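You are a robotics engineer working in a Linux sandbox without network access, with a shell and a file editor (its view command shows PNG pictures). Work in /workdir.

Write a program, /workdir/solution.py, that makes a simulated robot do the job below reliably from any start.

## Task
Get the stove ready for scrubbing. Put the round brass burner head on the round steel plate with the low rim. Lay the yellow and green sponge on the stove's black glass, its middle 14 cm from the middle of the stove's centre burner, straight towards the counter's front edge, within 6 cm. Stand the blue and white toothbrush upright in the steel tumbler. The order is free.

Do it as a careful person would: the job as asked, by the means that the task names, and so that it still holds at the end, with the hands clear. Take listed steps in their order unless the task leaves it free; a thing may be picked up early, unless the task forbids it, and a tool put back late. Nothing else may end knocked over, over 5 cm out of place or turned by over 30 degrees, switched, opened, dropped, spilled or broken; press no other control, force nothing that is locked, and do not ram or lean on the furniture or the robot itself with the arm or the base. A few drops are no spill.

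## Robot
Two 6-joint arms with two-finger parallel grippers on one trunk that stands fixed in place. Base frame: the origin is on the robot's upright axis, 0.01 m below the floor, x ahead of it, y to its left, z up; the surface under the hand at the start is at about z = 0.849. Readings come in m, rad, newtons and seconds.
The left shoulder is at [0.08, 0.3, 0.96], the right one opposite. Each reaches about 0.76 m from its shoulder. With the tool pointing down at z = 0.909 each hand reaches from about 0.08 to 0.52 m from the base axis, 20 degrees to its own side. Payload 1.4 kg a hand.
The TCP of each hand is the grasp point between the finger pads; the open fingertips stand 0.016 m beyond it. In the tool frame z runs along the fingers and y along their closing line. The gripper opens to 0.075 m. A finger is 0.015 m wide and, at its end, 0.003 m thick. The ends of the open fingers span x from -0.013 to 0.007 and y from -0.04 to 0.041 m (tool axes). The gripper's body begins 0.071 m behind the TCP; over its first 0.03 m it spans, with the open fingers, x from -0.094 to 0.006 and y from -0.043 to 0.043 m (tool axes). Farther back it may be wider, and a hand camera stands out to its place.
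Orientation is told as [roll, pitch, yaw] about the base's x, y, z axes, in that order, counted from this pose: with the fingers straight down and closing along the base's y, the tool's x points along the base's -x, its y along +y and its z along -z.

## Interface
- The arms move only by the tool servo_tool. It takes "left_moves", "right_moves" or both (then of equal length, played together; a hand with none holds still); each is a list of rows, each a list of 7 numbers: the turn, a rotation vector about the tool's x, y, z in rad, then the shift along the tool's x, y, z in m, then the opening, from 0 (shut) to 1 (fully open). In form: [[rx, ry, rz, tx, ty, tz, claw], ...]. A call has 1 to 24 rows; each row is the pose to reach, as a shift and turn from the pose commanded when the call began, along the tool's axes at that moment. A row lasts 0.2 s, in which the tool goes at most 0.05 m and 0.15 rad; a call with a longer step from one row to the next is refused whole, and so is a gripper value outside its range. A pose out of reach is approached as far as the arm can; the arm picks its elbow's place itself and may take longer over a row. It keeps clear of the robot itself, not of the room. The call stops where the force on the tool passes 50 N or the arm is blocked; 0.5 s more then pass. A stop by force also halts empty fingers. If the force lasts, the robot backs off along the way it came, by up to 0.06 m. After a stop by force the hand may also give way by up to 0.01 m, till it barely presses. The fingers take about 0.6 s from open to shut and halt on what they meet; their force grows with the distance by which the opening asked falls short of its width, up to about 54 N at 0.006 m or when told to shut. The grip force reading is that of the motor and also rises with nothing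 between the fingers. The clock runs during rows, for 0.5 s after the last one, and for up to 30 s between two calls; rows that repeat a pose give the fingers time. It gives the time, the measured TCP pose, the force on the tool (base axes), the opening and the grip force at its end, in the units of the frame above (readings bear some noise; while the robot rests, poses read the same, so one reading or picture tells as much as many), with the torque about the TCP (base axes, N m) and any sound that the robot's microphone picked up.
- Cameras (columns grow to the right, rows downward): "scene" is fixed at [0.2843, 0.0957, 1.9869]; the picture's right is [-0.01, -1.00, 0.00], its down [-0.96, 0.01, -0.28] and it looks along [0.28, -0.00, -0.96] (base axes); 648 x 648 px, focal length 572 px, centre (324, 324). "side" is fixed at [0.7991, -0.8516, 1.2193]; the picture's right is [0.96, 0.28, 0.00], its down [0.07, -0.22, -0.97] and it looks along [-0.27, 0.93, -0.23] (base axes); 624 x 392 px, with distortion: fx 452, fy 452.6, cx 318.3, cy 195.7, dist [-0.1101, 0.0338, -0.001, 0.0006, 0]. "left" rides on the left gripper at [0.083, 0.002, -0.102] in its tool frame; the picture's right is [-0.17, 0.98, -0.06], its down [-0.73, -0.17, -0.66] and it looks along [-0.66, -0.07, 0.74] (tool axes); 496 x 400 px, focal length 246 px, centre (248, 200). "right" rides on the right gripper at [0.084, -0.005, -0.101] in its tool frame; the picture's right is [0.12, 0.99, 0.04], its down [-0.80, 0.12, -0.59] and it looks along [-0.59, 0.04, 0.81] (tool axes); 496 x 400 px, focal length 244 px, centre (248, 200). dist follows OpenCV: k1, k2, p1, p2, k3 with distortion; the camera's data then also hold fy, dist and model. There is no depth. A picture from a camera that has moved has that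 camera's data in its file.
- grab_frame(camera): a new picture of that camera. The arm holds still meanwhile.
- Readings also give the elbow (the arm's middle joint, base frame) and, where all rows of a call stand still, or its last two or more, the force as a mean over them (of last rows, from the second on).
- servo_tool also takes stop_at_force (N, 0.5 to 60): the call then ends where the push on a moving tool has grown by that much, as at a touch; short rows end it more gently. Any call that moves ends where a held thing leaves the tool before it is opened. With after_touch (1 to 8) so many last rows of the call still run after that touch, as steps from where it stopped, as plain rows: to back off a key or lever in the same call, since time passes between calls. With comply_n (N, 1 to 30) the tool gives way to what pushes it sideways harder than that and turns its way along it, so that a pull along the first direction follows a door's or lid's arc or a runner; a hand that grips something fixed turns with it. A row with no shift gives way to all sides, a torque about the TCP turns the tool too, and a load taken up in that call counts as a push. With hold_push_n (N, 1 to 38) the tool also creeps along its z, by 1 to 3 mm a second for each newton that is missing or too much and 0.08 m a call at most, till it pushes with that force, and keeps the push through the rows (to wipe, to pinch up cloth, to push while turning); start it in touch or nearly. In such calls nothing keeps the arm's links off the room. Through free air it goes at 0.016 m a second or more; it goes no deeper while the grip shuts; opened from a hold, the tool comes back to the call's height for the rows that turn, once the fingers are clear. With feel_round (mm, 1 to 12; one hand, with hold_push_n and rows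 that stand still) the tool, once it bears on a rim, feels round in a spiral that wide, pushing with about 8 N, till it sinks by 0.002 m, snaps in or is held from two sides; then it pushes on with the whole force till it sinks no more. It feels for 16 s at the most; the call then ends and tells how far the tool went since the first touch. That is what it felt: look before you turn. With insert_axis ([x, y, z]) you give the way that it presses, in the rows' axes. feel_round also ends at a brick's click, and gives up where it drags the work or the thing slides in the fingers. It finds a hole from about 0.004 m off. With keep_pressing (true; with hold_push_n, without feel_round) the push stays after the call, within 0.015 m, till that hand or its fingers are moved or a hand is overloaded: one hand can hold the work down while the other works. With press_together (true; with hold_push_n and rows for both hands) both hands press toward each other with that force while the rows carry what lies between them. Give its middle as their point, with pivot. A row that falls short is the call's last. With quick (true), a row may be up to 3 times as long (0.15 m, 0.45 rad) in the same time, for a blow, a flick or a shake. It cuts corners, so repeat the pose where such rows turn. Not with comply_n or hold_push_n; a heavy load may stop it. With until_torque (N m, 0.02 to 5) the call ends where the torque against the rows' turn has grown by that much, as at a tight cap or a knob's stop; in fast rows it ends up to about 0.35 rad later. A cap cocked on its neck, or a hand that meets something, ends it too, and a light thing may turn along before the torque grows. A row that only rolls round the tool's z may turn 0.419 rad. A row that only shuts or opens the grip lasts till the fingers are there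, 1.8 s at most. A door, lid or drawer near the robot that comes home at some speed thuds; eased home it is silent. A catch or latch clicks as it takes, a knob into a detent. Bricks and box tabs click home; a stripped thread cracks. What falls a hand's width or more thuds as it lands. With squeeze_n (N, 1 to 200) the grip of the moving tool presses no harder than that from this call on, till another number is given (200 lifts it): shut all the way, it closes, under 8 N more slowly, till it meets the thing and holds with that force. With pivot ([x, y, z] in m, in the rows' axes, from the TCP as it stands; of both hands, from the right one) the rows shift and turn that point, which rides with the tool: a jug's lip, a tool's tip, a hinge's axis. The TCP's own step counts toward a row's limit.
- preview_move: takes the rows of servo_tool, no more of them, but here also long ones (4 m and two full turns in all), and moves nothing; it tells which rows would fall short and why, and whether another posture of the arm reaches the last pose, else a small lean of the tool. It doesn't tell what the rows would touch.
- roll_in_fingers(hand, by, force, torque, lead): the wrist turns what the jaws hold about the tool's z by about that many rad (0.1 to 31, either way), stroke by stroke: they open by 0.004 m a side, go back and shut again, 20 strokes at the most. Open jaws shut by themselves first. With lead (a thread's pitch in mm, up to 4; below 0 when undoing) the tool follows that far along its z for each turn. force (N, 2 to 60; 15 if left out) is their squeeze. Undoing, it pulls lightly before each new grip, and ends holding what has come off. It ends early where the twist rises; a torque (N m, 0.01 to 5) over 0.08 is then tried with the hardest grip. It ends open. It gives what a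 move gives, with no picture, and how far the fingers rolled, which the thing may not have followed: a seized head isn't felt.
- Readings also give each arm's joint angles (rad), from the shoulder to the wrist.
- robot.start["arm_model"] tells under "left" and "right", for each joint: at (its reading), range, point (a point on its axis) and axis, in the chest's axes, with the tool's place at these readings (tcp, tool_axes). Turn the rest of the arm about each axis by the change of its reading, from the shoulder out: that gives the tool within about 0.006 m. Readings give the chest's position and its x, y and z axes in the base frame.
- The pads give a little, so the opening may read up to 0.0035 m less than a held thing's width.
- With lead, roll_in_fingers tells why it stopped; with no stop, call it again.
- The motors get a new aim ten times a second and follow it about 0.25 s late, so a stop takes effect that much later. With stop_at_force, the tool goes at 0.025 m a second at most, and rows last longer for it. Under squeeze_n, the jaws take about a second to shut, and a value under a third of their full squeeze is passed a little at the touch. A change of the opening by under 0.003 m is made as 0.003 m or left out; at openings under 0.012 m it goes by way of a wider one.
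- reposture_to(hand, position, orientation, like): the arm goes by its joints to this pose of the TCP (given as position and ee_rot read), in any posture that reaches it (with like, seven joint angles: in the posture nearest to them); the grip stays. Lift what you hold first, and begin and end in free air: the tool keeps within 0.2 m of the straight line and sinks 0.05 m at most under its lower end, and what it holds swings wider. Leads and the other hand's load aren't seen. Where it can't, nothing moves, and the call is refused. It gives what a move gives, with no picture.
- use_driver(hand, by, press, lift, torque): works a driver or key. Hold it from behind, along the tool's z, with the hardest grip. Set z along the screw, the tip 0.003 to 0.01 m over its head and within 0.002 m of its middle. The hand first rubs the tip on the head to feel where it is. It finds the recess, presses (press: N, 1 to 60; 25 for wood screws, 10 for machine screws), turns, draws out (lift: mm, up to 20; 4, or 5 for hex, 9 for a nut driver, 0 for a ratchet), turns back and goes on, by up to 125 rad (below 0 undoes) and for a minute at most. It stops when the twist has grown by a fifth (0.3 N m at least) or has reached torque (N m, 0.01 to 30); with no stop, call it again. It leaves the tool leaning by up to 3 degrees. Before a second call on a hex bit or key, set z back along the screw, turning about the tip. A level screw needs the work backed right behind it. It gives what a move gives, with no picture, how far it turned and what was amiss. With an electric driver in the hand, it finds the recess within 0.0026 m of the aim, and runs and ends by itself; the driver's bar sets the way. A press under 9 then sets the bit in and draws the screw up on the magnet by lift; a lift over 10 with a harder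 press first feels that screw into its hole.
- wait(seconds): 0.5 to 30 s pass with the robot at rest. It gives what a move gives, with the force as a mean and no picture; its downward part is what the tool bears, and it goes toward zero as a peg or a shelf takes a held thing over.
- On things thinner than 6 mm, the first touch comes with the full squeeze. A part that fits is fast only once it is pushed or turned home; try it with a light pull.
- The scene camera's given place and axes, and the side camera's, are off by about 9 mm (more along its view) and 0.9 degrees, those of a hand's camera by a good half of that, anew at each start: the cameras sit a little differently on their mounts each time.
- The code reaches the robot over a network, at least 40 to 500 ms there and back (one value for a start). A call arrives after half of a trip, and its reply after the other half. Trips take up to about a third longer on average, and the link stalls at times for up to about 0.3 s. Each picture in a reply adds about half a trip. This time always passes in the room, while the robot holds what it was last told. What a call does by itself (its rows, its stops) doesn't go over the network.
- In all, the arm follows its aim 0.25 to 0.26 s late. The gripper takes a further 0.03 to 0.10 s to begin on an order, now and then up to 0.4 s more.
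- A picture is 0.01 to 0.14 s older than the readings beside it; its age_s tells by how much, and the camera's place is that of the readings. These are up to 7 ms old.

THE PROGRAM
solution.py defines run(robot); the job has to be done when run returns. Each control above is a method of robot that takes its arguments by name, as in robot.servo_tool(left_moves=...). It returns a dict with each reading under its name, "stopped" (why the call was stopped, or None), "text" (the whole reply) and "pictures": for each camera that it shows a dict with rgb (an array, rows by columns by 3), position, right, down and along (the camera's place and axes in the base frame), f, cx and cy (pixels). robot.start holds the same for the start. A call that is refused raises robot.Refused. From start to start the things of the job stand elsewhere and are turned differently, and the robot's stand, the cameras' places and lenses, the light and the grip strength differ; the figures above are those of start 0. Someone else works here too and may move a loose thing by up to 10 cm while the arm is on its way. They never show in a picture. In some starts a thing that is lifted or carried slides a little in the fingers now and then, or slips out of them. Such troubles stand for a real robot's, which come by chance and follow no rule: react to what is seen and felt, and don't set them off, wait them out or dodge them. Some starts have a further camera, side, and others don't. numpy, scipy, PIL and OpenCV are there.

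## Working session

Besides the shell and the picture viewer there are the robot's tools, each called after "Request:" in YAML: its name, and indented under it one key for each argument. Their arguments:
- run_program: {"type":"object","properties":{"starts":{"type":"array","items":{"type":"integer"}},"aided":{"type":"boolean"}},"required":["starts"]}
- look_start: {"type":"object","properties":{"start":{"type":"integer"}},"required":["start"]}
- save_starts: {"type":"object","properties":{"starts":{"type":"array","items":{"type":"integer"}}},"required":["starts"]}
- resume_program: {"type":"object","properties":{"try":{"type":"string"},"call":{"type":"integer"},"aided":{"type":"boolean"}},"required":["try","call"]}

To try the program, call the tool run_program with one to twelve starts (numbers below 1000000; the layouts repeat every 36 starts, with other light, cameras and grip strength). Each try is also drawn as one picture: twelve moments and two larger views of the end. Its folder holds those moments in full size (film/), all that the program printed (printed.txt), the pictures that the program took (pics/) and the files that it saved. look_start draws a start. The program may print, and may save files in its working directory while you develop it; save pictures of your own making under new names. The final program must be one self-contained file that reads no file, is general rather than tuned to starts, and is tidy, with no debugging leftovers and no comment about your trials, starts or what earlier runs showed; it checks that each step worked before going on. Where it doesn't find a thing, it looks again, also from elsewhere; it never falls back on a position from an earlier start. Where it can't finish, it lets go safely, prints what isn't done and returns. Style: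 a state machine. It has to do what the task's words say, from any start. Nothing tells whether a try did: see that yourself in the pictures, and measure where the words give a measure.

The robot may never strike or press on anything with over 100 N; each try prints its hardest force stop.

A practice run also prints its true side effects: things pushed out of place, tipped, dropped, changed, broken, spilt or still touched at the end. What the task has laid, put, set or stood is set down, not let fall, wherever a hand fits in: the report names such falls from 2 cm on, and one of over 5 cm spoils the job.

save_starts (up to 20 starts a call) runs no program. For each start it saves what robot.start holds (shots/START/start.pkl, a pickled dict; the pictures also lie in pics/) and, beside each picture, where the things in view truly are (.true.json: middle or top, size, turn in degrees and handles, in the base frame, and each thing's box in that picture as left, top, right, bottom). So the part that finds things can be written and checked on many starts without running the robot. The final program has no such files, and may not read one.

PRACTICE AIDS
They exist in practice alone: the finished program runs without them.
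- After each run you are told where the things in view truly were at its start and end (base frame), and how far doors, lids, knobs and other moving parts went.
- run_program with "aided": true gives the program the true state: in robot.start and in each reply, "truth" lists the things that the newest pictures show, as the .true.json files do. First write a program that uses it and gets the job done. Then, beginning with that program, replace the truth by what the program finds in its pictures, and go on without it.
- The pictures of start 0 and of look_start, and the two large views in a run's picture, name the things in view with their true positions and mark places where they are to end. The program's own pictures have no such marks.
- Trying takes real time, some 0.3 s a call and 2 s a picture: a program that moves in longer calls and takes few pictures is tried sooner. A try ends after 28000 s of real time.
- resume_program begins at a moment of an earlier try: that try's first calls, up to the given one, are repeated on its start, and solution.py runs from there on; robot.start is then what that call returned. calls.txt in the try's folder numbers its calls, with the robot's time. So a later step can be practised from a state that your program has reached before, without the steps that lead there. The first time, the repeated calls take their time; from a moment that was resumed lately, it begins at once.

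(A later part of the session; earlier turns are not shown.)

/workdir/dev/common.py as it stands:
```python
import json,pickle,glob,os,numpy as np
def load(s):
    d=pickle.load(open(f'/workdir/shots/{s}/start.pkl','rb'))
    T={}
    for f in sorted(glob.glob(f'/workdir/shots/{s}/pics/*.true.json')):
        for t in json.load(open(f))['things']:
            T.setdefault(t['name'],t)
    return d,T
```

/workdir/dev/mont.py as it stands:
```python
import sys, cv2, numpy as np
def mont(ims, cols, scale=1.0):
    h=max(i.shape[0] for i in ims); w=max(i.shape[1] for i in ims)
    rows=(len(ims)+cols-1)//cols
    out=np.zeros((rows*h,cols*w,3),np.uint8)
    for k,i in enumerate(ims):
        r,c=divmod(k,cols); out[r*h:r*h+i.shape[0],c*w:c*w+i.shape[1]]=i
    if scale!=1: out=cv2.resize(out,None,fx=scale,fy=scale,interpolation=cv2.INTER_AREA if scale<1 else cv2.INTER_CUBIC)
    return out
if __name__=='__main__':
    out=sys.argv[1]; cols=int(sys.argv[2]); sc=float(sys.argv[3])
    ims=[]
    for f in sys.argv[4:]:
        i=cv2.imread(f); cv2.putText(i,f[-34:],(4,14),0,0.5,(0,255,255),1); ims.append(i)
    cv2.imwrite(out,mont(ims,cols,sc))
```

View /workdir/dev/m1.png

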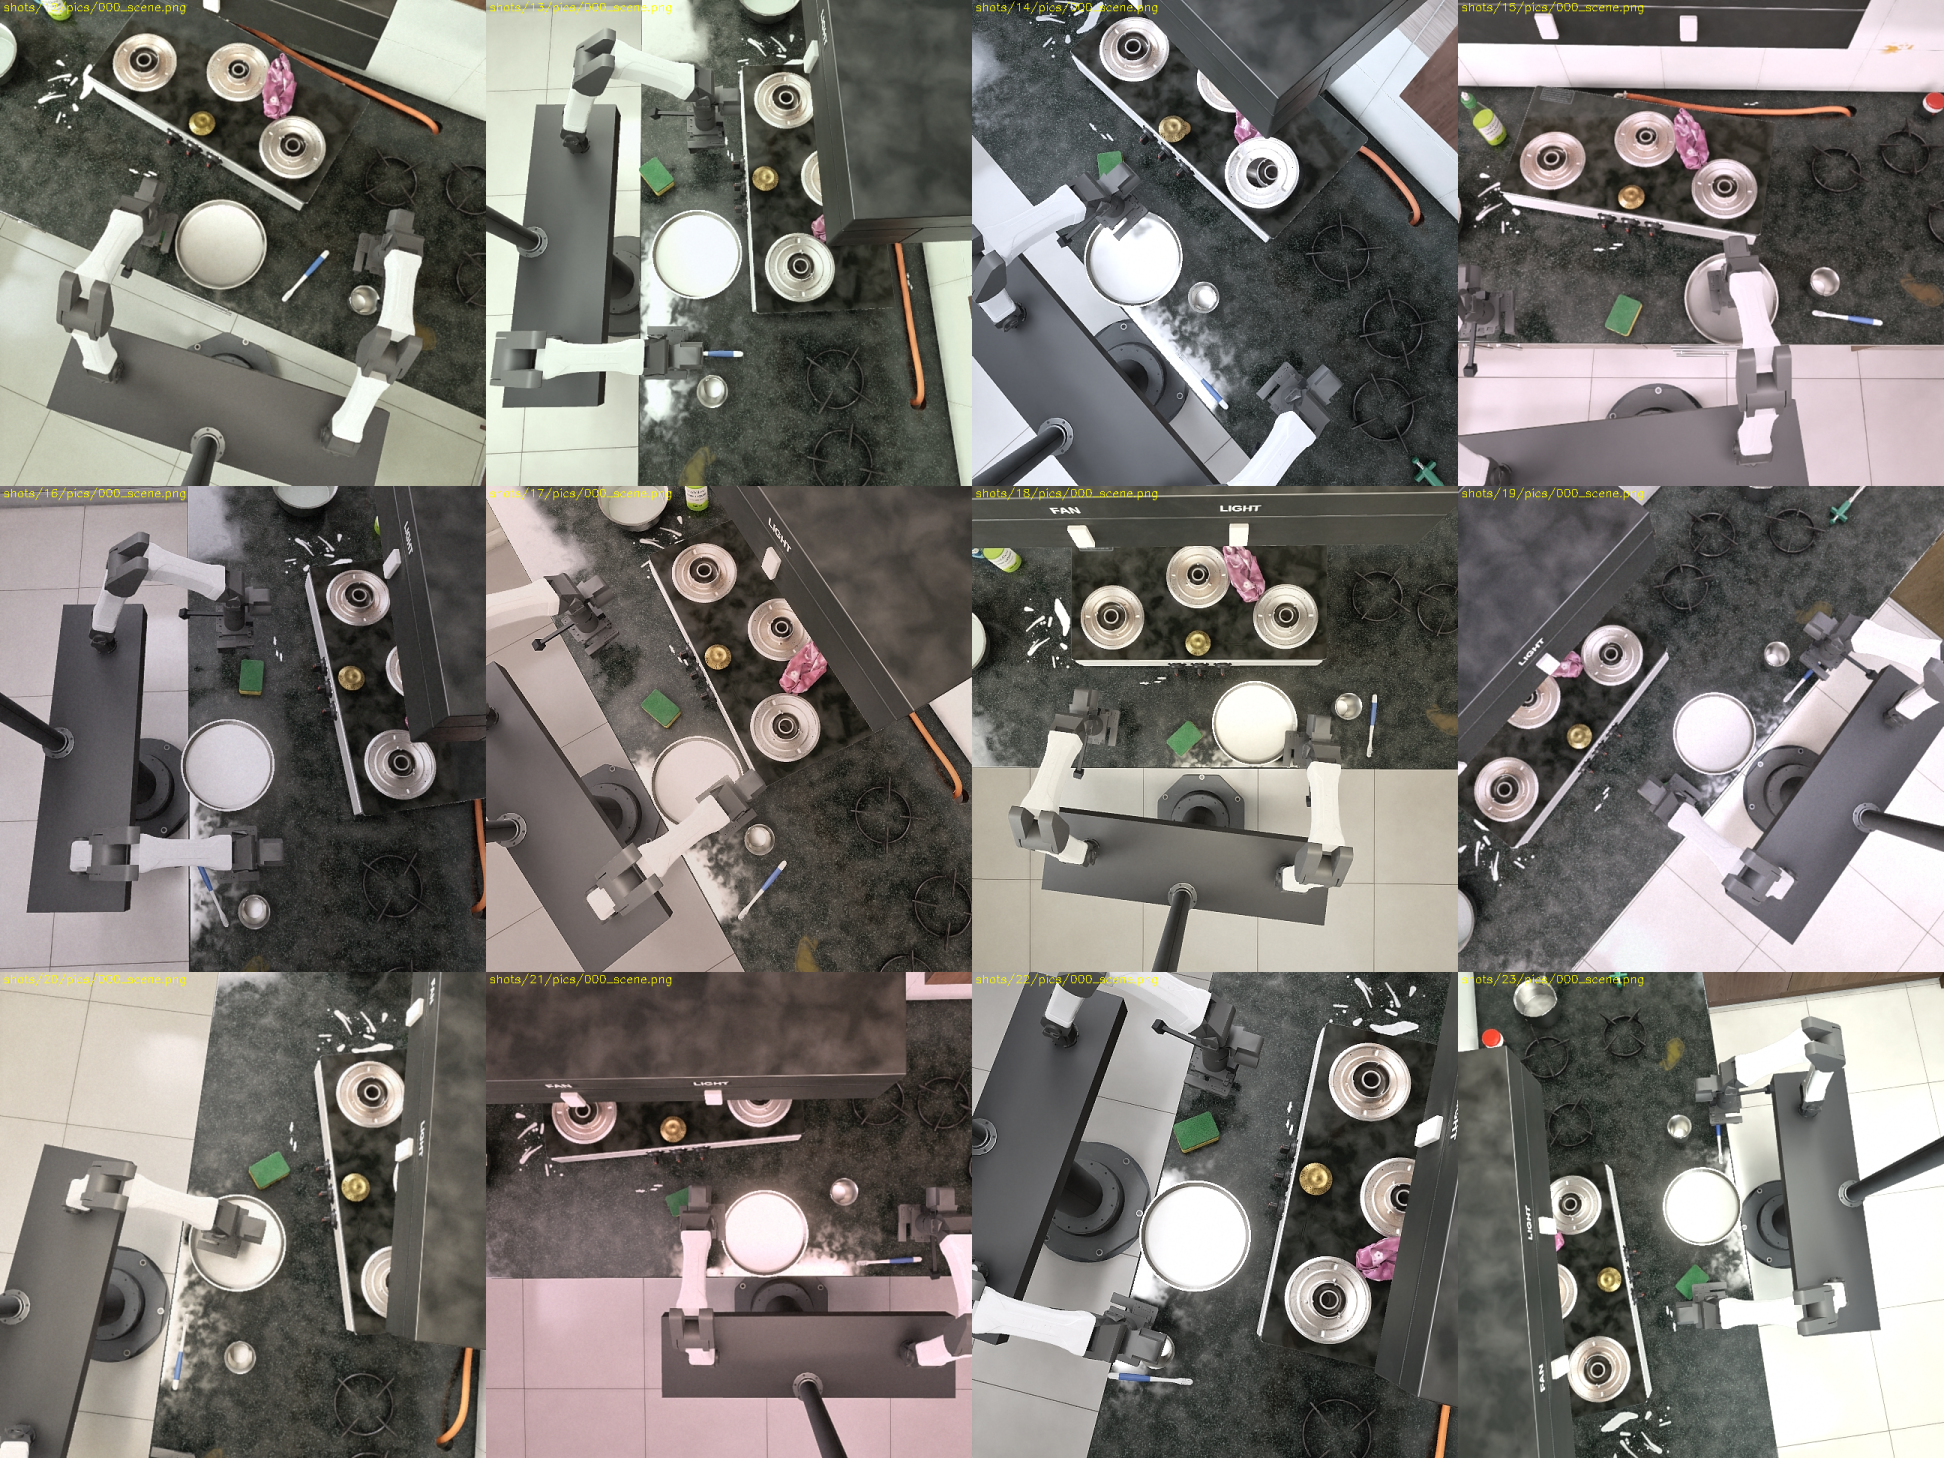

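View /workdir/dev/m2.png

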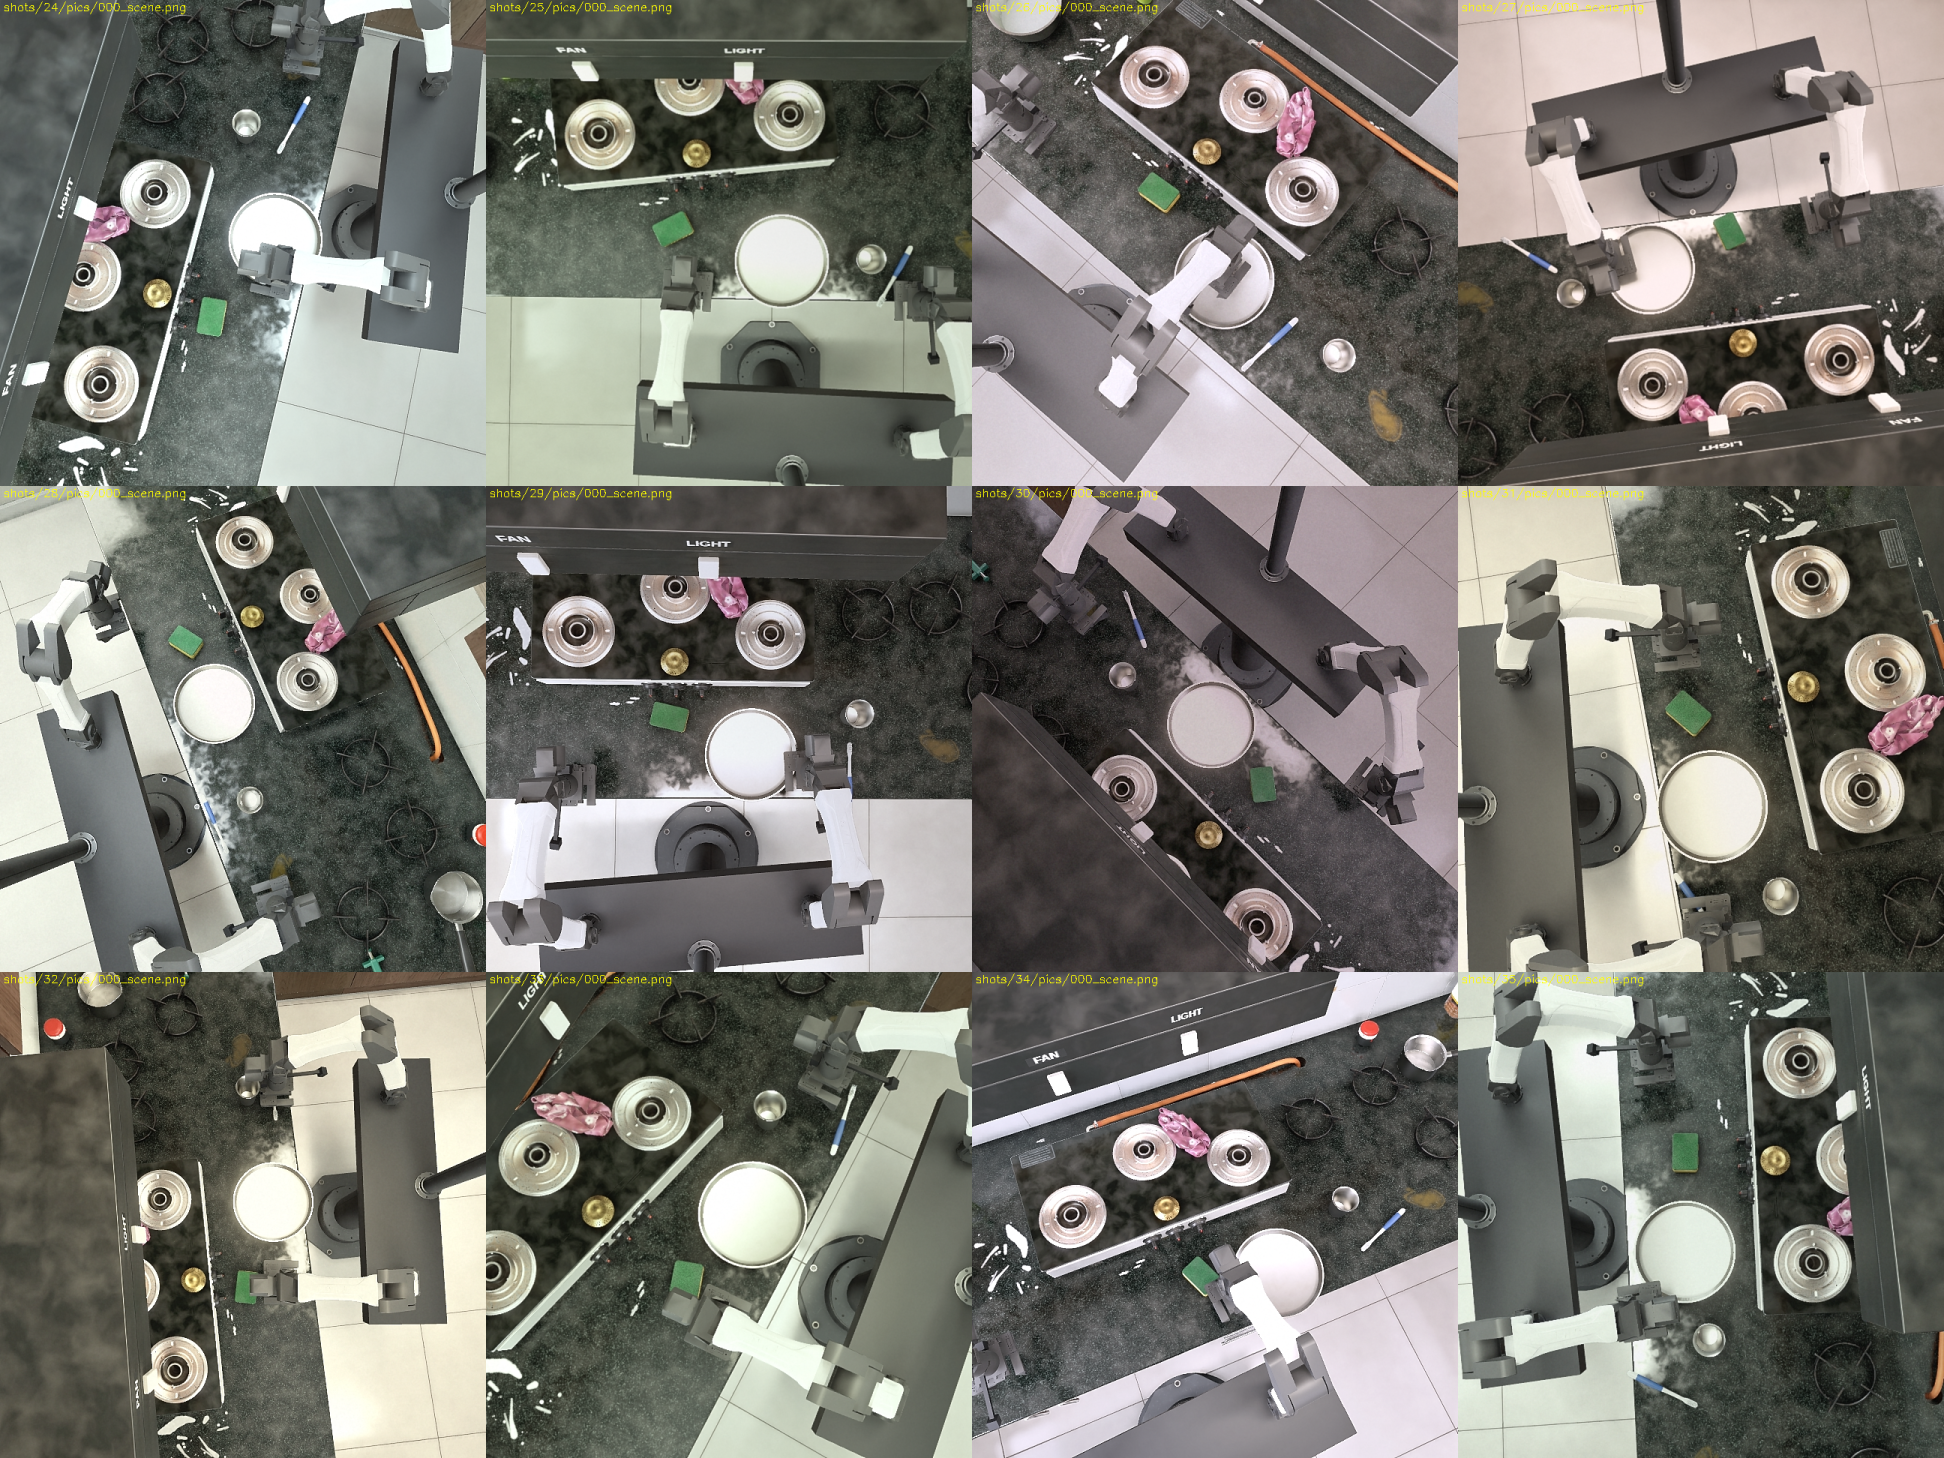

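```bash
cd /workdir/dev; python3 -c "
from common import *
import cv2
from mont import mont
ims=[]
for s in range(40):
    d,T=load(s)
    c=d['pictures']
    sp=np.array(T['sponge']['corners'])[:,:2] if 'sponge' in T else np.zeros((4,2))
    h=T['small burner head']
    if s%2==0 or s<8: print('%2d'%s,d['left_position'],d['right_position'][2],'H',h['size'],h['tilt'],round(h['foot_top_z'][0]-T['gas stove']['foot_top_z'][0],3),'T',T['steel tumbler']['size'],'B',T['old toothbrush']['size'],T['old toothbrush']['tilt'],'S',np.round([np.linalg.norm(sp[0]-sp[1]),np.linalg.norm(sp[1]-sp[2])],3),T['steel plate']['size'][0],c['left']['f'],c['scene']['f'])
    for t in json.load(open(f'../shots/{s}/pics/000_side.true.json'))['things']:
        if t['name']=='small burner head':
            l,tp,r,b=t['box']; x,y=(l+r)//2,(tp+b)//2
            im=c['side']['rgb'][max(0,y-25):y+25,max(0,x-35):x+35,::-1]
            ims.append((r-l,s,cv2.resize(im,None,fx=5,fy=5,interpolation=cv2.INTER_CUBIC)))
ims.sort(key=lambda a:-a[0])
d,T=load(14); print(T['small burner head'], T.get('medium burner drip tray'))
out=[i[2] for i in ims[:11]]+[cv2.resize(d['pictures']['scene']['rgb'][140:290,230:440,::-1],(350,250))]
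cv2.imwrite('m1.png',mont(out,4))
"
```

```text
 0 [0.3972, 0.2975, 0.8862] 0.8847 H [0.069, 0.069, 0.024] 0 0.1 T [0.075, 0.073, 0.092] B [0.19, 0.015, 0.017] 0 S [0.06  0.089] 0.254 245.5 571.9
 1 [0.3993, 0.2968, 0.8855] 0.884 H [0.069, 0.069, 0.024] 0 0.1 T [0.075, 0.073, 0.092] B [0.19, 0.015, 0.017] 0 S [0.089 0.06 ] 0.254 264.8 557.6
 2 [0.3986, 0.3001, 0.8846] 0.8839 H [0.069, 0.069, 0.024] 0 0.1 T [0.075, 0.073, 0.092] B [0.19, 0.015, 0.017] 0 S [0.09 0.06] 0.254 293.5 525.0
 3 [0.3972, 0.2974, 0.8866] 0.8858 H [0.069, 0.069, 0.024] 0 0.1 T [0.075, 0.073, 0.092] B [0.19, 0.015, 0.017] 0 S [0.089 0.06 ] 0.254 247.0 699.7
 4 [0.3929, 0.3016, 0.8923] 0.8844 H [0.069, 0.069, 0.024] 0 0.1 T [0.075, 0.073, 0.092] B [0.19, 0.015, 0.017] 0 S [0.06  0.089] 0.254 261.1 595.6
 5 [0.3978, 0.2965, 0.8857] 0.8843 H [0.069, 0.069, 0.024] 0 0.1 T [0.075, 0.073, 0.092] B [0.19, 0.015, 0.017] 0 S [0.09 0.06] 0.254 255.3 506.5
 6 [0.3917, 0.3025, 0.8926] 0.8846 H [0.069, 0.069, 0.024] 0 0.1 T [0.075, 0.073, 0.092] B [0.19, 0.015, 0.017] 0 S [0.06 0.09] 0.254 272.4 543.2
 7 [0.1884, 0.6277, 0.8829] 0.8843 H [0.069, 0.069, 0.024] 0 0.1 T [0.075, 0.073, 0.092] B [0.19, 0.015, 0.017] 0 S [0.06  0.089] 0.254 279.2 603.0
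 8 [0.3972, 0.2982, 0.8855] 0.8841 H [0.069, 0.069, 0.024] 0 0.1 T [0.075, 0.073, 0.092] B [0.19, 0.015, 0.017] 0 S [0.09 0.06] 0.254 306.0 562.4
10 [0.3961, 0.3001, 0.8847] 0.8841 H [0.069, 0.069, 0.024] 0 0.1 T [0.075, 0.073, 0.092] B [0.19, 0.015, 0.017] 0 S [0.089 0.06 ] 0.254 277.3 808.1
12 [0.3988, 0.3017, 0.8852] 0.8732 H [0.069, 0.069, 0.024] 0 0.1 T [0.075, 0.073, 0.092] B [0.19, 0.015, 0.017] 0 S [0.089 0.059] 0.254 291.6 596.5
14 [0.4002, 0.2997, 0.9016] 0.8839 H [0.069, 0.069, 0.024] 0 0.1 T [0.075, 0.073, 0.092] B [0.19, 0.015, 0.017] 0 S [0.06  0.089] 0.254 244.7 618.1
16 [0.3977, 0.3005, 0.8848] 0.8838 H [0.069, 0.069, 0.024] 0 0.1 T [0.075, 0.073, 0.092] B [0.19, 0.015, 0.017] 0 S [0.06  0.089] 0.254 248.3 594.3
18 [0.3975, 0.2975, 0.8854] 0.8844 H [0.069, 0.069, 0.024] 0 0.1 T [0.075, 0.073, 0.092] B [0.19, 0.015, 0.017] 0 S [0.09 0.06] 0.254 283.3 512.4
20 [0.3978, 0.2971, 0.8853] 0.884 H [0.069, 0.069, 0.024] 0 0.1 T [0.075, 0.073, 0.092] B [0.19, 0.015, 0.017] 0 S [0.06 0.09] 0.254 292.6 666.3
22 [0.3973, 0.3014, 0.8854] 0.8844 H [0.069, 0.069, 0.024] 0 0.1 T [0.075, 0.073, 0.092] B [0.19, 0.015, 0.017] 0 S [0.06 0.09] 0.254 247.6 680.7
24 [0.3962, 0.2993, 0.8844] 0.8842 H [0.069, 0.069, 0.024] 0 0.1 T [0.075, 0.073, 0.092] B [0.19, 0.015, 0.017] 0 S [0.09  0.059] 0.254 286.7 597.7
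26 [0.3939, 0.2968, 0.8923] 0.884 H [0.069, 0.069, 0.024] 0 0.1 T [0.075, 0.073, 0.092] B [0.19, 0.015, 0.017] 0 S [0.089 0.06 ] 0.254 255.0 601.2
28 [0.1877, 0.6263, 0.883] 0.8843 H [0.069, 0.069, 0.024] 0 0.1 T [0.075, 0.073, 0.092] B [0.19, 0.015, 0.017] 0 S [0.089 0.06 ] 0.254 255.7 524.9
30 [0.2418, 0.5988, 0.8944] 0.8842 H [0.069, 0.069, 0.024] 0 0.1 T [0.075, 0.073, 0.092] B [0.19, 0.015, 0.017] 0 S [0.06  0.089] 0.254 286.0 574.6
32 [0.3978, 0.2976, 0.886] 0.886 H [0.069, 0.069, 0.024] 0 0.1 T [0.075, 0.073, 0.092] B [0.19, 0.015, 0.017] 0 S [0.06 0.09] 0.254 248.0 519.5
34 [0.3963, 0.3005, 0.8859] 0.8844 H [0.069, 0.069, 0.024] 0 0.1 T [0.075, 0.073, 0.092] B [0.19, 0.015, 0.017] 0 S [0.06 0.09] 0.254 262.3 583.9
36 [0.3974, 0.2993, 0.8859] 0.8848 H [0.069, 0.069, 0.024] 0 0.1 T [0.075, 0.073, 0.092] B [0.19, 0.015, 0.017] 0 S [0.06  0.089] 0.254 290.9 605.0
38 [0.3986, 0.2999, 0.8845] 0.884 H [0.069, 0.069, 0.024] 0 0.1 T [0.075, 0.073, 0.092] B [0.19, 0.015, 0.017] 0 S [0.09 0.06] 0.254 288.9 467.7
{'name': 'small burner head', 'centre': [0.671, 0.361, 0.95], 'size': [0.069, 0.069, 0.024], 'yaw': -88.0, 'tilt': 0, 'foot_top_z': [0.938, 0.962]} {'name': 'medium burner drip tray', 'centre': [0.754, 0.128, 0.956], 'size': [0.18, 0.18, 0.013], 'yaw': -82.0, 'tilt': 10, 'foot_top_z': [0.927, 0.985]}
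```

View /workdir/dev/m1.png

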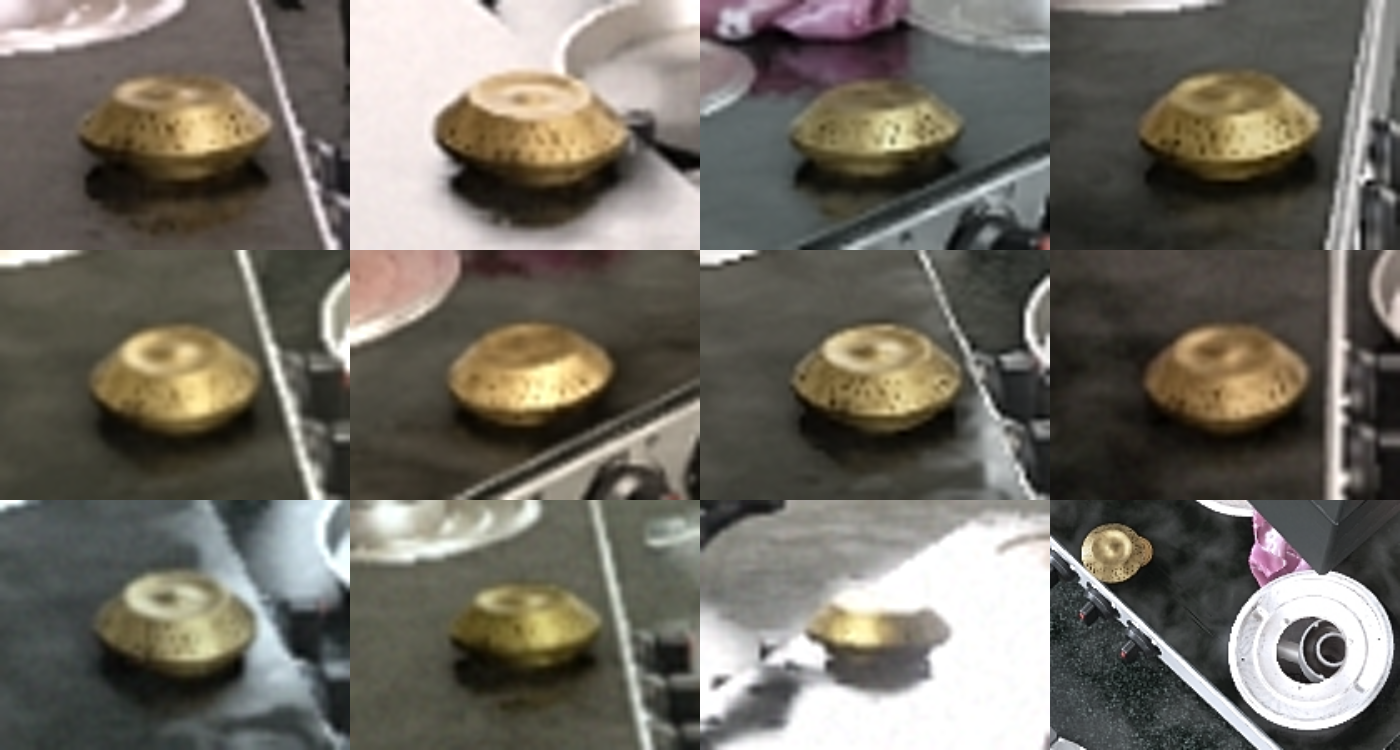

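```bash
cd /workdir/dev; cat > kin.py <<'E'
import numpy as np
import cv2
from scipy.spatial.transform import Rotation

UP = np.array([0.0, 0.0, 1.0])
TOOL_DOWN = np.diag([-1.0, 1.0, -1.0])


def unit(v):
    v = np.asarray(v, float)
    return v / np.linalg.norm(v)


def rotation(vector):
    return cv2.Rodrigues(np.asarray(vector, float))[0]


def rotvec(matrix):
    return Rotation.from_matrix(matrix).as_rotvec()


def wrap(angle):
    return (angle + np.pi) % (2 * np.pi) - np.pi


def level(angle):
    """The horizontal unit vector of this heading."""
    return np.array([np.cos(angle), np.sin(angle), 0.0])


def tool_axes(heading, tilt):
    """Fingers tilted from straight down towards the heading, closing level and across it."""
    return rotation(UP * heading) @ rotation([0.0, -tilt, 0.0]) @ TOOL_DOWN


class Kinematics:
    """One arm: a yaw joint, three pitch joints in one plane, a wrist yaw and a roll."""

    def __init__(self, start, hand):
        model = start["arm_model"][hand]
        chest = np.array(start["chest position"])
        self.at = np.array(model["at"])
        self.range = np.array(model["range"])
        self.point = np.array(model["point"]) + chest
        self.axis = np.array(model["axis"])
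        self.tcp = np.array(model["tcp"]) + chest
        self.axes = Rotation.from_matrix(np.array(model["tool_axes"]).T).as_matrix()

    def forward(self, joints):
        turn, shift = np.eye(3), np.zeros(3)
        for point, axis, change in zip(self.point, self.axis, joints - self.at):
            step = rotation(axis * change)
            shift = shift + turn @ (point - step @ point)
            turn = turn @ step
        return turn @ self.tcp + shift, turn @ self.axes
E
python3 -c "
from common import *
from kin import *
np.set_printoptions(precision=4,suppress=True)
for s in (0,7,30,12):
  d,T=load(s)
  for h in ('left','right'):
    k=Kinematics(d,h)
    R=Rotation.from_euler('xyz',d[h+'_ee_rot']).as_matrix()@TOOL_DOWN
    print(s,h,k.at,np.abs(R-k.axes).max(),np.abs(R-k.axes.T).max())
    P=k.point
    print('  ',P[0],np.linalg.norm((P[1]-P[0])[:2]),P[1][2],np.linalg.norm(P[3]-P[1]),np.linalg.norm(P[4]-P[3]),k.axes.T@(P[4]-k.tcp),k.axes.T@(P[5]-k.tcp),k.axes.T@(P[6]-k.tcp),k.axes.T@k.axis[6],k.axes.T@k.axis[5])
    if s==0:
      for q in ([0,0,0,0,0,np.pi/2,0],): print(k.forward(np.array(q)))
for s in range(36):
  d,T=load(s); r=[]
  for n in ('small burner head','steel plate','sponge','old toothbrush','steel tumbler'):
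    c=np.array(T[n]['centre'][:2]); r.append('%.2f/%.2f'%tuple(np.linalg.norm(c-[0.06,y])-0.02 for y in (0.3,-0.3)))
  print(s,*r, d['left_position'][:2] if abs(d['left_position'][1]-.3)>.02 else '', d['right_position'][:2] if abs(d['right_position'][1]+.3)>.02 else '')
"
```

```text
0 left [ 0.0047  0.4627  0.      1.6277  1.0458  1.5645 -0.0045] 0.001284020047336019 0.010222854217899452
   [0.06   0.3002 0.9193] 0.020000249998437525 0.9602 0.2639909278744253 0.2521966098106793 [-0.044  -0.0005 -0.2403] [-0.0835  0.0001 -0.1664] [-0.044 -0.    -0.131] [-0. -0. -1.] [-1.      0.0046 -0.    ]
(array([0.0641, 0.3002, 1.7094]), array([[ 1.    , -0.0001,  0.0001],
       [ 0.0001,  1.    , -0.    ],
       [-0.0001,  0.    ,  1.    ]]))
0 right [-0.0072  0.4658  0.      1.6296  1.0414  1.5631 -0.004 ] 0.000833130619693315 0.009715667448124871
   [ 0.06   -0.2998  0.9193] 0.020000249998437525 0.9602 0.2640370807292035 0.25224579282913717 [-0.044   0.0006 -0.2403] [-0.0835 -0.0002 -0.1662] [-0.044  -0.0001 -0.131 ] [0. 0. 1.] [1.    0.004 0.   ]
(array([ 0.064 , -0.2998,  1.7095]), array([[ 1.    ,  0.0001, -0.    ],
       [-0.0001,  1.    ,  0.    ],
       [ 0.    , -0.    ,  1.    ]]))
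7 left [-1.0828  0.4285  0.      1.6937  1.0167  1.5797 -1.0807] 0.00040712886814962736 0.013606856145016707
   [0.06   0.3    0.9193] 0.020041207548448767 0.9602 0.26393220720480487 0.25223998493498223 [-0.0434  0.0003 -0.2403] [-0.0626  0.0349 -0.1663] [-0.044 -0.    -0.131] [ 0. -0. -1.] [-0.4707  0.8823  0.    ]
7 right [ 0.0049  0.4677  0.      1.6284  1.0425  1.5712 -0.0052] 0.0010015029242610336 0.007001475646967298
   [ 0.06   -0.3     0.9193] 0.020000249998437525 0.9602 0.2639483282765776 0.25227100507192657 [-0.044  -0.     -0.2403] [-0.0835 -0.0003 -0.1663] [-0.044  -0.0001 -0.131 ] [ 0. -0.  1.] [ 1.      0.0052 -0.    ]
30 left [-0.9228  0.4236  0.      1.6507  1.0559  1.5739 -0.9189] 0.0013704181255045724 0.007340246172685713
   [0.0601 0.2999 0.9191] 0.019980490484470113 0.96 0.26402460112648585 0.25226797260056616 [-0.0438  0.0001 -0.2403] [-0.0679  0.0314 -0.1663] [-0.0441  0.     -0.131 ] [-0.  0. -1.] [-0.6066  0.795   0.    ]
30 right [-0.004   0.4669  0.      1.6294  1.0414  1.5783 -0.0045] 0.0006007878193358884 0.007801751582586217
   [ 0.0601 -0.3001  0.9191] 0.020000249998437525 0.96 0.2639471348584788 0.2522701329923937 [-0.044  -0.0005 -0.2403] [-0.0834 -0.0002 -0.1663] [-0.044 -0.    -0.131] [ 0. -0.  1.] [ 1.      0.0046 -0.    ]
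12 left [-0.004   0.4671  0.      1.6253  1.043   1.5736  0.0024] 0.0006409914225738991 0.013340553188677159
   [0.0601 0.3    0.919 ] 0.020000249998437525 0.9599 0.26399215897446654 0.25221080468528706 [-0.044   0.0002 -0.2403] [-0.0836 -0.0001 -0.1664] [-0.044 -0.    -0.131] [-0.  0. -1.] [-1.     -0.0024 -0.    ]
12 right [ 0.003   0.9133  0.      0.9294  1.305   1.5774 -0.0054] 0.000771964349417213 0.013172389509664297
   [ 0.0601 -0.3     0.919 ] 0.020000249998437525 0.9599 0.26400577645195566 0.252227873162345 [-0.044  -0.0005 -0.2403] [-0.0835 -0.0002 -0.1663] [-0.044   0.0001 -0.131 ] [ 0. -0.  1.] [ 1.      0.0054 -0.    ]
0 0.69/0.85 0.49/0.50 0.42/0.67 0.68/0.37 0.73/0.50  
1 0.71/0.92 0.55/0.63 0.49/0.79 0.74/0.49 0.77/0.59  
2 0.55/1.15 0.33/0.90 0.29/0.89 0.61/1.08 0.49/0.98  
3 0.59/0.84 0.40/0.53 0.46/0.78 0.51/0.38 0.62/0.39  
4 0.67/0.86 0.50/0.57 0.50/0.76 0.75/0.41 0.81/0.54  
5 0.62/0.90 0.41/0.54 0.40/0.82 0.55/0.28 0.60/0.43  
6 0.66/0.94 0.43/0.65 0.38/0.80 0.59/0.44 0.59/0.58  
7 0.58/1.00 0.35/0.69 0.44/0.91 0.35/0.42 0.45/0.52 [0.1884, 0.6277] 
8 0.65/0.85 0.53/0.56 0.38/0.67 0.77/0.47 0.65/0.48  
9 0.65/0.94 0.38/0.58 0.34/0.78 0.57/0.42 0.64/0.50  
10 0.55/1.15 0.35/0.91 0.26/0.86 0.60/1.04 0.51/1.03  
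11 0.66/0.95 0.42/0.65 0.47/0.84 0.58/0.37 0.60/0.50  
12 0.68/0.87 0.43/0.56 0.37/0.71 0.56/0.41 0.66/0.34  
13 0.54/0.69 0.47/0.42 0.23/0.53 0.70/0.36 0.78/0.39  
14 0.59/0.88 0.32/0.58 0.43/0.82 0.49/0.27 0.47/0.47  
15 0.73/0.68 0.69/0.36 0.46/0.44 0.94/0.41 0.91/0.43  
16 0.69/0.80 0.49/0.41 0.42/0.63 0.74/0.31 0.82/0.42  
17 0.64/0.66 0.60/0.35 0.47/0.50 0.87/0.38 0.80/0.40  
18 0.67/0.70 0.61/0.44 0.43/0.49 0.92/0.50 0.85/0.51  
19 0.69/0.92 0.45/0.53 0.39/0.72 0.59/0.28 0.64/0.39  
20 0.68/1.00 0.40/0.69 0.48/0.89 0.45/0.41 0.55/0.55  
21 0.63/0.91 0.37/0.53 0.43/0.78 0.58/0.25 0.59/0.49  
22 0.67/0.77 0.56/0.49 0.38/0.58 0.81/0.44 0.75/0.43  
23 0.66/0.82 0.46/0.46 0.42/0.67 0.60/0.29 0.68/0.42  
24 0.64/0.93 0.37/0.61 0.52/0.88 0.55/0.39 0.61/0.53  
25 0.71/0.91 0.50/0.56 0.52/0.82 0.69/0.42 0.65/0.48  
26 0.70/0.61 0.71/0.36 0.56/0.50 0.86/0.37 1.01/0.51  
27 0.72/0.71 0.64/0.41 0.43/0.48 0.87/0.36 0.82/0.43  
28 0.59/0.96 0.37/0.69 0.41/0.87 0.44/0.35 0.50/0.47 [0.1877, 0.6263] 
29 0.71/0.73 0.61/0.43 0.58/0.63 0.79/0.35 0.89/0.51  
30 0.58/0.88 0.37/0.58 0.39/0.79 0.57/0.28 0.57/0.47 [0.2418, 0.5988] 
31 0.64/0.78 0.54/0.47 0.40/0.59 0.67/0.35 0.76/0.52  
32 0.61/0.84 0.45/0.51 0.46/0.76 0.71/0.37 0.74/0.45  
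33 0.71/0.85 0.47/0.52 0.47/0.72 0.62/0.29 0.66/0.47  
34 0.76/0.56 0.78/0.31 0.64/0.36 1.10/0.54 1.05/0.54  
35 0.68/0.69 0.59/0.40 0.46/0.55 0.83/0.33 0.79/0.41  
```

```bash
cd /workdir/dev; python3 - <<'E'
s=open('kin.py').read()
s=s[:s.index('class Kinematics')]
s+='''def turns(axis, angles):
    """Rotation matrices about one coordinate axis, for an array of angles."""
    angles = np.asarray(angles, float)
    out = np.zeros(angles.shape + (3, 3))
    i, j = (axis + 1) % 3, (axis + 2) % 3
    out[..., axis, axis] = 1.0
    out[..., i, i] = out[..., j, j] = np.cos(angles)
    out[..., j, i] = np.sin(angles)
    out[..., i, j] = -np.sin(angles)
    return out


class Kinematics:
    """One arm. A posture is (heading, shoulder, elbow, wrist pitch, wrist yaw, roll); all methods take arrays of them."""

    SHOULDER, UPPER, FORE, CRANK, WRIST = 0.02, 0.264, 0.2522, 0.2402, 0.074
    TCP = np.array([0.044, 0.0, 0.1663])
    LOW = np.array([-2.58, -1.53, 0.24, -1.535, -1.535, -2.059])
    HIGH = np.array([2.58, 2.05, 3.05, 1.535, 1.535, 2.059])

    def __init__(self, start, hand):
        model = start["arm_model"][hand]
        self.base = np.array([*model["point"][0][:2], model["point"][1][2]]) + start["chest position"]
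        self.sense = np.sign(model["axis"][0][2])

    def posture(self, joints):
        s = self.sense
        return np.array([s * joints[0], joints[1], joints[3], joints[4], s * (joints[5] - np.pi / 2), s * joints[6]])

    def chain(self, q):
        """Shoulder, elbow, wrist pitch joint, wrist yaw joint, TCP and the tool's axes."""
        q = np.asarray(q, float)
        plane = turns(2, q[..., 0])

        def link(length, pitch):
            return length * (plane[..., 0] * np.sin(pitch)[..., None] + UP * np.cos(pitch)[..., None])

        pitch = q[..., 1] + q[..., 2] + q[..., 3]
        shoulder = self.base + self.SHOULDER * plane[..., 0]
        elbow = shoulder + link(self.UPPER, q[..., 1])
        wrist = elbow + link(self.FORE, q[..., 1] + q[..., 2] - self.CRANK)
        hub = wrist + link(self.WRIST, pitch)
        axes = plane @ turns(1, pitch) @ turns(0, q[..., 4]) @ turns(2, q[..., 5])
        return shoulder, elbow, wrist, hub, hub + axes @ self.TCP, axes

    def forward(self, q):
        return self.chain(q)[4:]

    def inverse(self, position, axes):
        """The posture for a pose, and by how much the stretched arm would overreach it (below 0: out of reach)."""
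        hub = position - axes @ self.TCP - self.base
        heading = np.arctan2(hub[..., 1], hub[..., 0])
        local = turns(2, -heading) @ axes
        pitch = wrap(np.arctan2(local[..., 0, 2], local[..., 2, 2]) - 2.2) + 2.2
        yaw = -np.arcsin(np.clip(local[..., 1, 2], -1, 1))
        roll = np.arctan2(local[..., 1, 0], local[..., 1, 1])
        out = np.hypot(hub[..., 0], hub[..., 1]) - self.SHOULDER - self.WRIST * np.sin(pitch)
        high = hub[..., 2] - self.WRIST * np.cos(pitch)
        span = np.hypot(out, high)
        bend = np.arccos(np.clip((span ** 2 - self.UPPER ** 2 - self.FORE ** 2) / (2 * self.UPPER * self.FORE), -1, 1))
        shoulder = np.arctan2(out, high) - np.arctan2(self.FORE * np.sin(bend), self.UPPER + self.FORE * np.cos(bend))
        elbow = bend + self.CRANK
        q = np.stack([heading, shoulder, elbow, pitch - shoulder - elbow, yaw, roll], -1)
        return q, self.UPPER + self.FORE - span
'''
open('kin.py','w').write(s)
E
cat > arm0.py <<'E'


class Arm:
    def __init__(self, robot, hand):
        self.robot, self.hand = robot, hand
        self.kin = Kinematics(robot.start, hand)
        self.read(robot.start)
        self.aim = (self.position.copy(), self.axes.copy())
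        self.claw = 1.0

    def read(self, reply):
        self.reply = reply
        self.position = np.array(reply[self.hand + "_position"])
        self.axes = Rotation.from_euler("xyz", reply[self.hand + "_ee_rot"]).as_matrix() @ TOOL_DOWN
        self.q = self.kin.posture(reply[self.hand + "_joint angles"])
        self.opening = reply[self.hand + "_opening"]
        self.force = np.array(reply[self.hand + "_contact_force"])

    def play(self, poses, **options):
        for first in range(0, len(poses), 24):
            part = poses[first:first + 24]
            origin, frame = self.aim
            rows = [[*map(float, rotvec(frame.T @ axes)), *map(float, frame.T @ (position - origin)), self.claw] for position, axes in part]
            self.read(self.robot.servo_tool(**{self.hand + "_moves": rows}, **options))
            self.aim = part[-1]
            if self.reply["stopped"]:
                print("STOP", self.reply["text"])
                self.aim = (self.position.copy(), self.axes.copy())
                return False
        return True

    def line(self, position, axes=None, step=0.03, **options):
        origin, frame = self.aim
        turn = np.zeros(3) if axes is None else rotvec(frame.T @ axes)
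        count = int(max(1, np.ceil(np.linalg.norm(position - origin) / step), np.ceil(np.linalg.norm(turn) / 0.12)))
        return self.play([(origin + (position - origin) * k / count, frame @ rotation(turn * k / count)) for k in range(1, count + 1)], **options)

    def swing(self, position, axes):
        a, b = self.kin.inverse(*self.aim)[0], self.kin.inverse(position, axes)[0]
        n = 1
        while True:
            P, R = self.kin.forward(a + (b - a) * np.linspace(0, 1, n + 1)[:, None])
            if np.linalg.norm(np.diff(P, axis=0), axis=1).max() < 0.04 and max(np.linalg.norm(rotvec(R[i].T @ R[i + 1])) for i in range(n)) < 0.13:
                break
            n += 1
        return self.play(list(zip(P[1:], R[1:])))

    def show(self, tag):
        print(tag, "aim", self.aim[0].round(4), "err mm", ((self.position - self.aim[0]) * 1000).round(1), "deg", np.degrees(rotvec(self.axes @ self.aim[1].T)).round(1), "F", self.force, "q", self.q.round(2), "open", self.opening)


import pickle
LOG = []
def snap(robot, cam, tag):
    r = robot.grab_frame(camera=cam)
    LOG.append((tag, cam, r))
    pickle.dump(LOG, open("log.pkl", "wb"))
    return r
np.set_printoptions(precision=4, suppress=True, linewidth=200)
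E
cat > exp1.py <<'E'


def run(robot):
    T = {t["name"]: t for t in robot.start["truth"]} if isinstance(robot.start["truth"], list) else {t["name"]: t for t in robot.start["truth"]["things"]}
    L, Rr = Arm(robot, "left"), Arm(robot, "right")
    L.line(L.aim[0] + UP * 0.15); L.show("up")
    print(L.reply["text"], list(L.reply["pictures"]), list(L.reply))
    Rr.line(Rr.aim[0] + UP * 0.15); Rr.show("up")
    r = snap(robot, "side", "up"); print(r["text"], list(r))
    print(robot.preview_move(left_moves=[[0, 0, 0, -0.5, 0, 0, 1]])["text"])
    b = np.array(T["old toothbrush"]["centre"])
    for k, (d, tilt) in enumerate([((0, 0, 0.15), 0), ((0, 0.05, 0.15), 0), ((-0.05, 0, 0.15), 0), ((-0.05, 0, 0.08), 0), ((0, 0, 0.15), -0.35), ((0, 0, 0.08), -0.35)]):
        Rr.swing(b + d, tool_axes(0, tilt)); Rr.show("brush%d" % k); snap(robot, "right", "brush%d" % k)
    Rr.line(Rr.aim[0] + UP * 0.08)
    Rr.swing(np.array([0.62, -0.35, 1.12]), tool_axes(0, 1.57)); Rr.show("flat"); snap(robot, "side", "flat"); snap(robot, "scene", "flat")
    h = np.array(T["small burner head"]["centre"])
    hd = np.arctan2(h[1] - 0.3, h[0] - 0.06)
    for k, (back, up, tilt) in enumerate([(0.2, 0.08, 0.35), (0.14, 0.06, 0.6), (0.08, 0.06, 0.95), (0.08, 0.06, 1.2), (0.04, 0.05, 1.2), (0.0, 0.05, 1.25)]):
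        p, ax = h - level(hd) * back + UP * up, tool_axes(hd, tilt)
        print("spare", L.kin.inverse(p, ax)[1])
        L.swing(p, ax); L.show("head%d" % k); snap(robot, "left", "head%d" % k)
    snap(robot, "side", "end"); snap(robot, "scene", "end")
E
cat kin.py arm0.py exp1.py > ../solution.py; python3 -c "
from common import *
from kin import *
for s in (7,12):
  d,T=load(s)
  for h in ('left','right'):
    k=Kinematics(d,h); q=k.posture(d[h+'_joint angles']); p,R=k.forward(q)
    print(p-d[h+'_position'], np.abs(R-Rotation.from_euler('xyz',d[h+'_ee_rot']).as_matrix()@TOOL_DOWN).max(), np.abs(k.inverse(p,R)[0]-q).max())
"
```

```text
[ 1.64390495e-04 -6.72517826e-05  5.61151545e-04] 0.0003753302774640215 2.220446049250313e-16
[ 2.78591977e-04 -6.39660635e-05  1.47407514e-04] 0.0010007089122736589 4.440892098500626e-16
[-0.00026966 -0.00023993 -0.00036869] 0.002400907310395436 4.440892098500626e-16
[-0.00014296 -0.00011159  0.00027774] 0.0005580517081848662 8.881784197001252e-16
```

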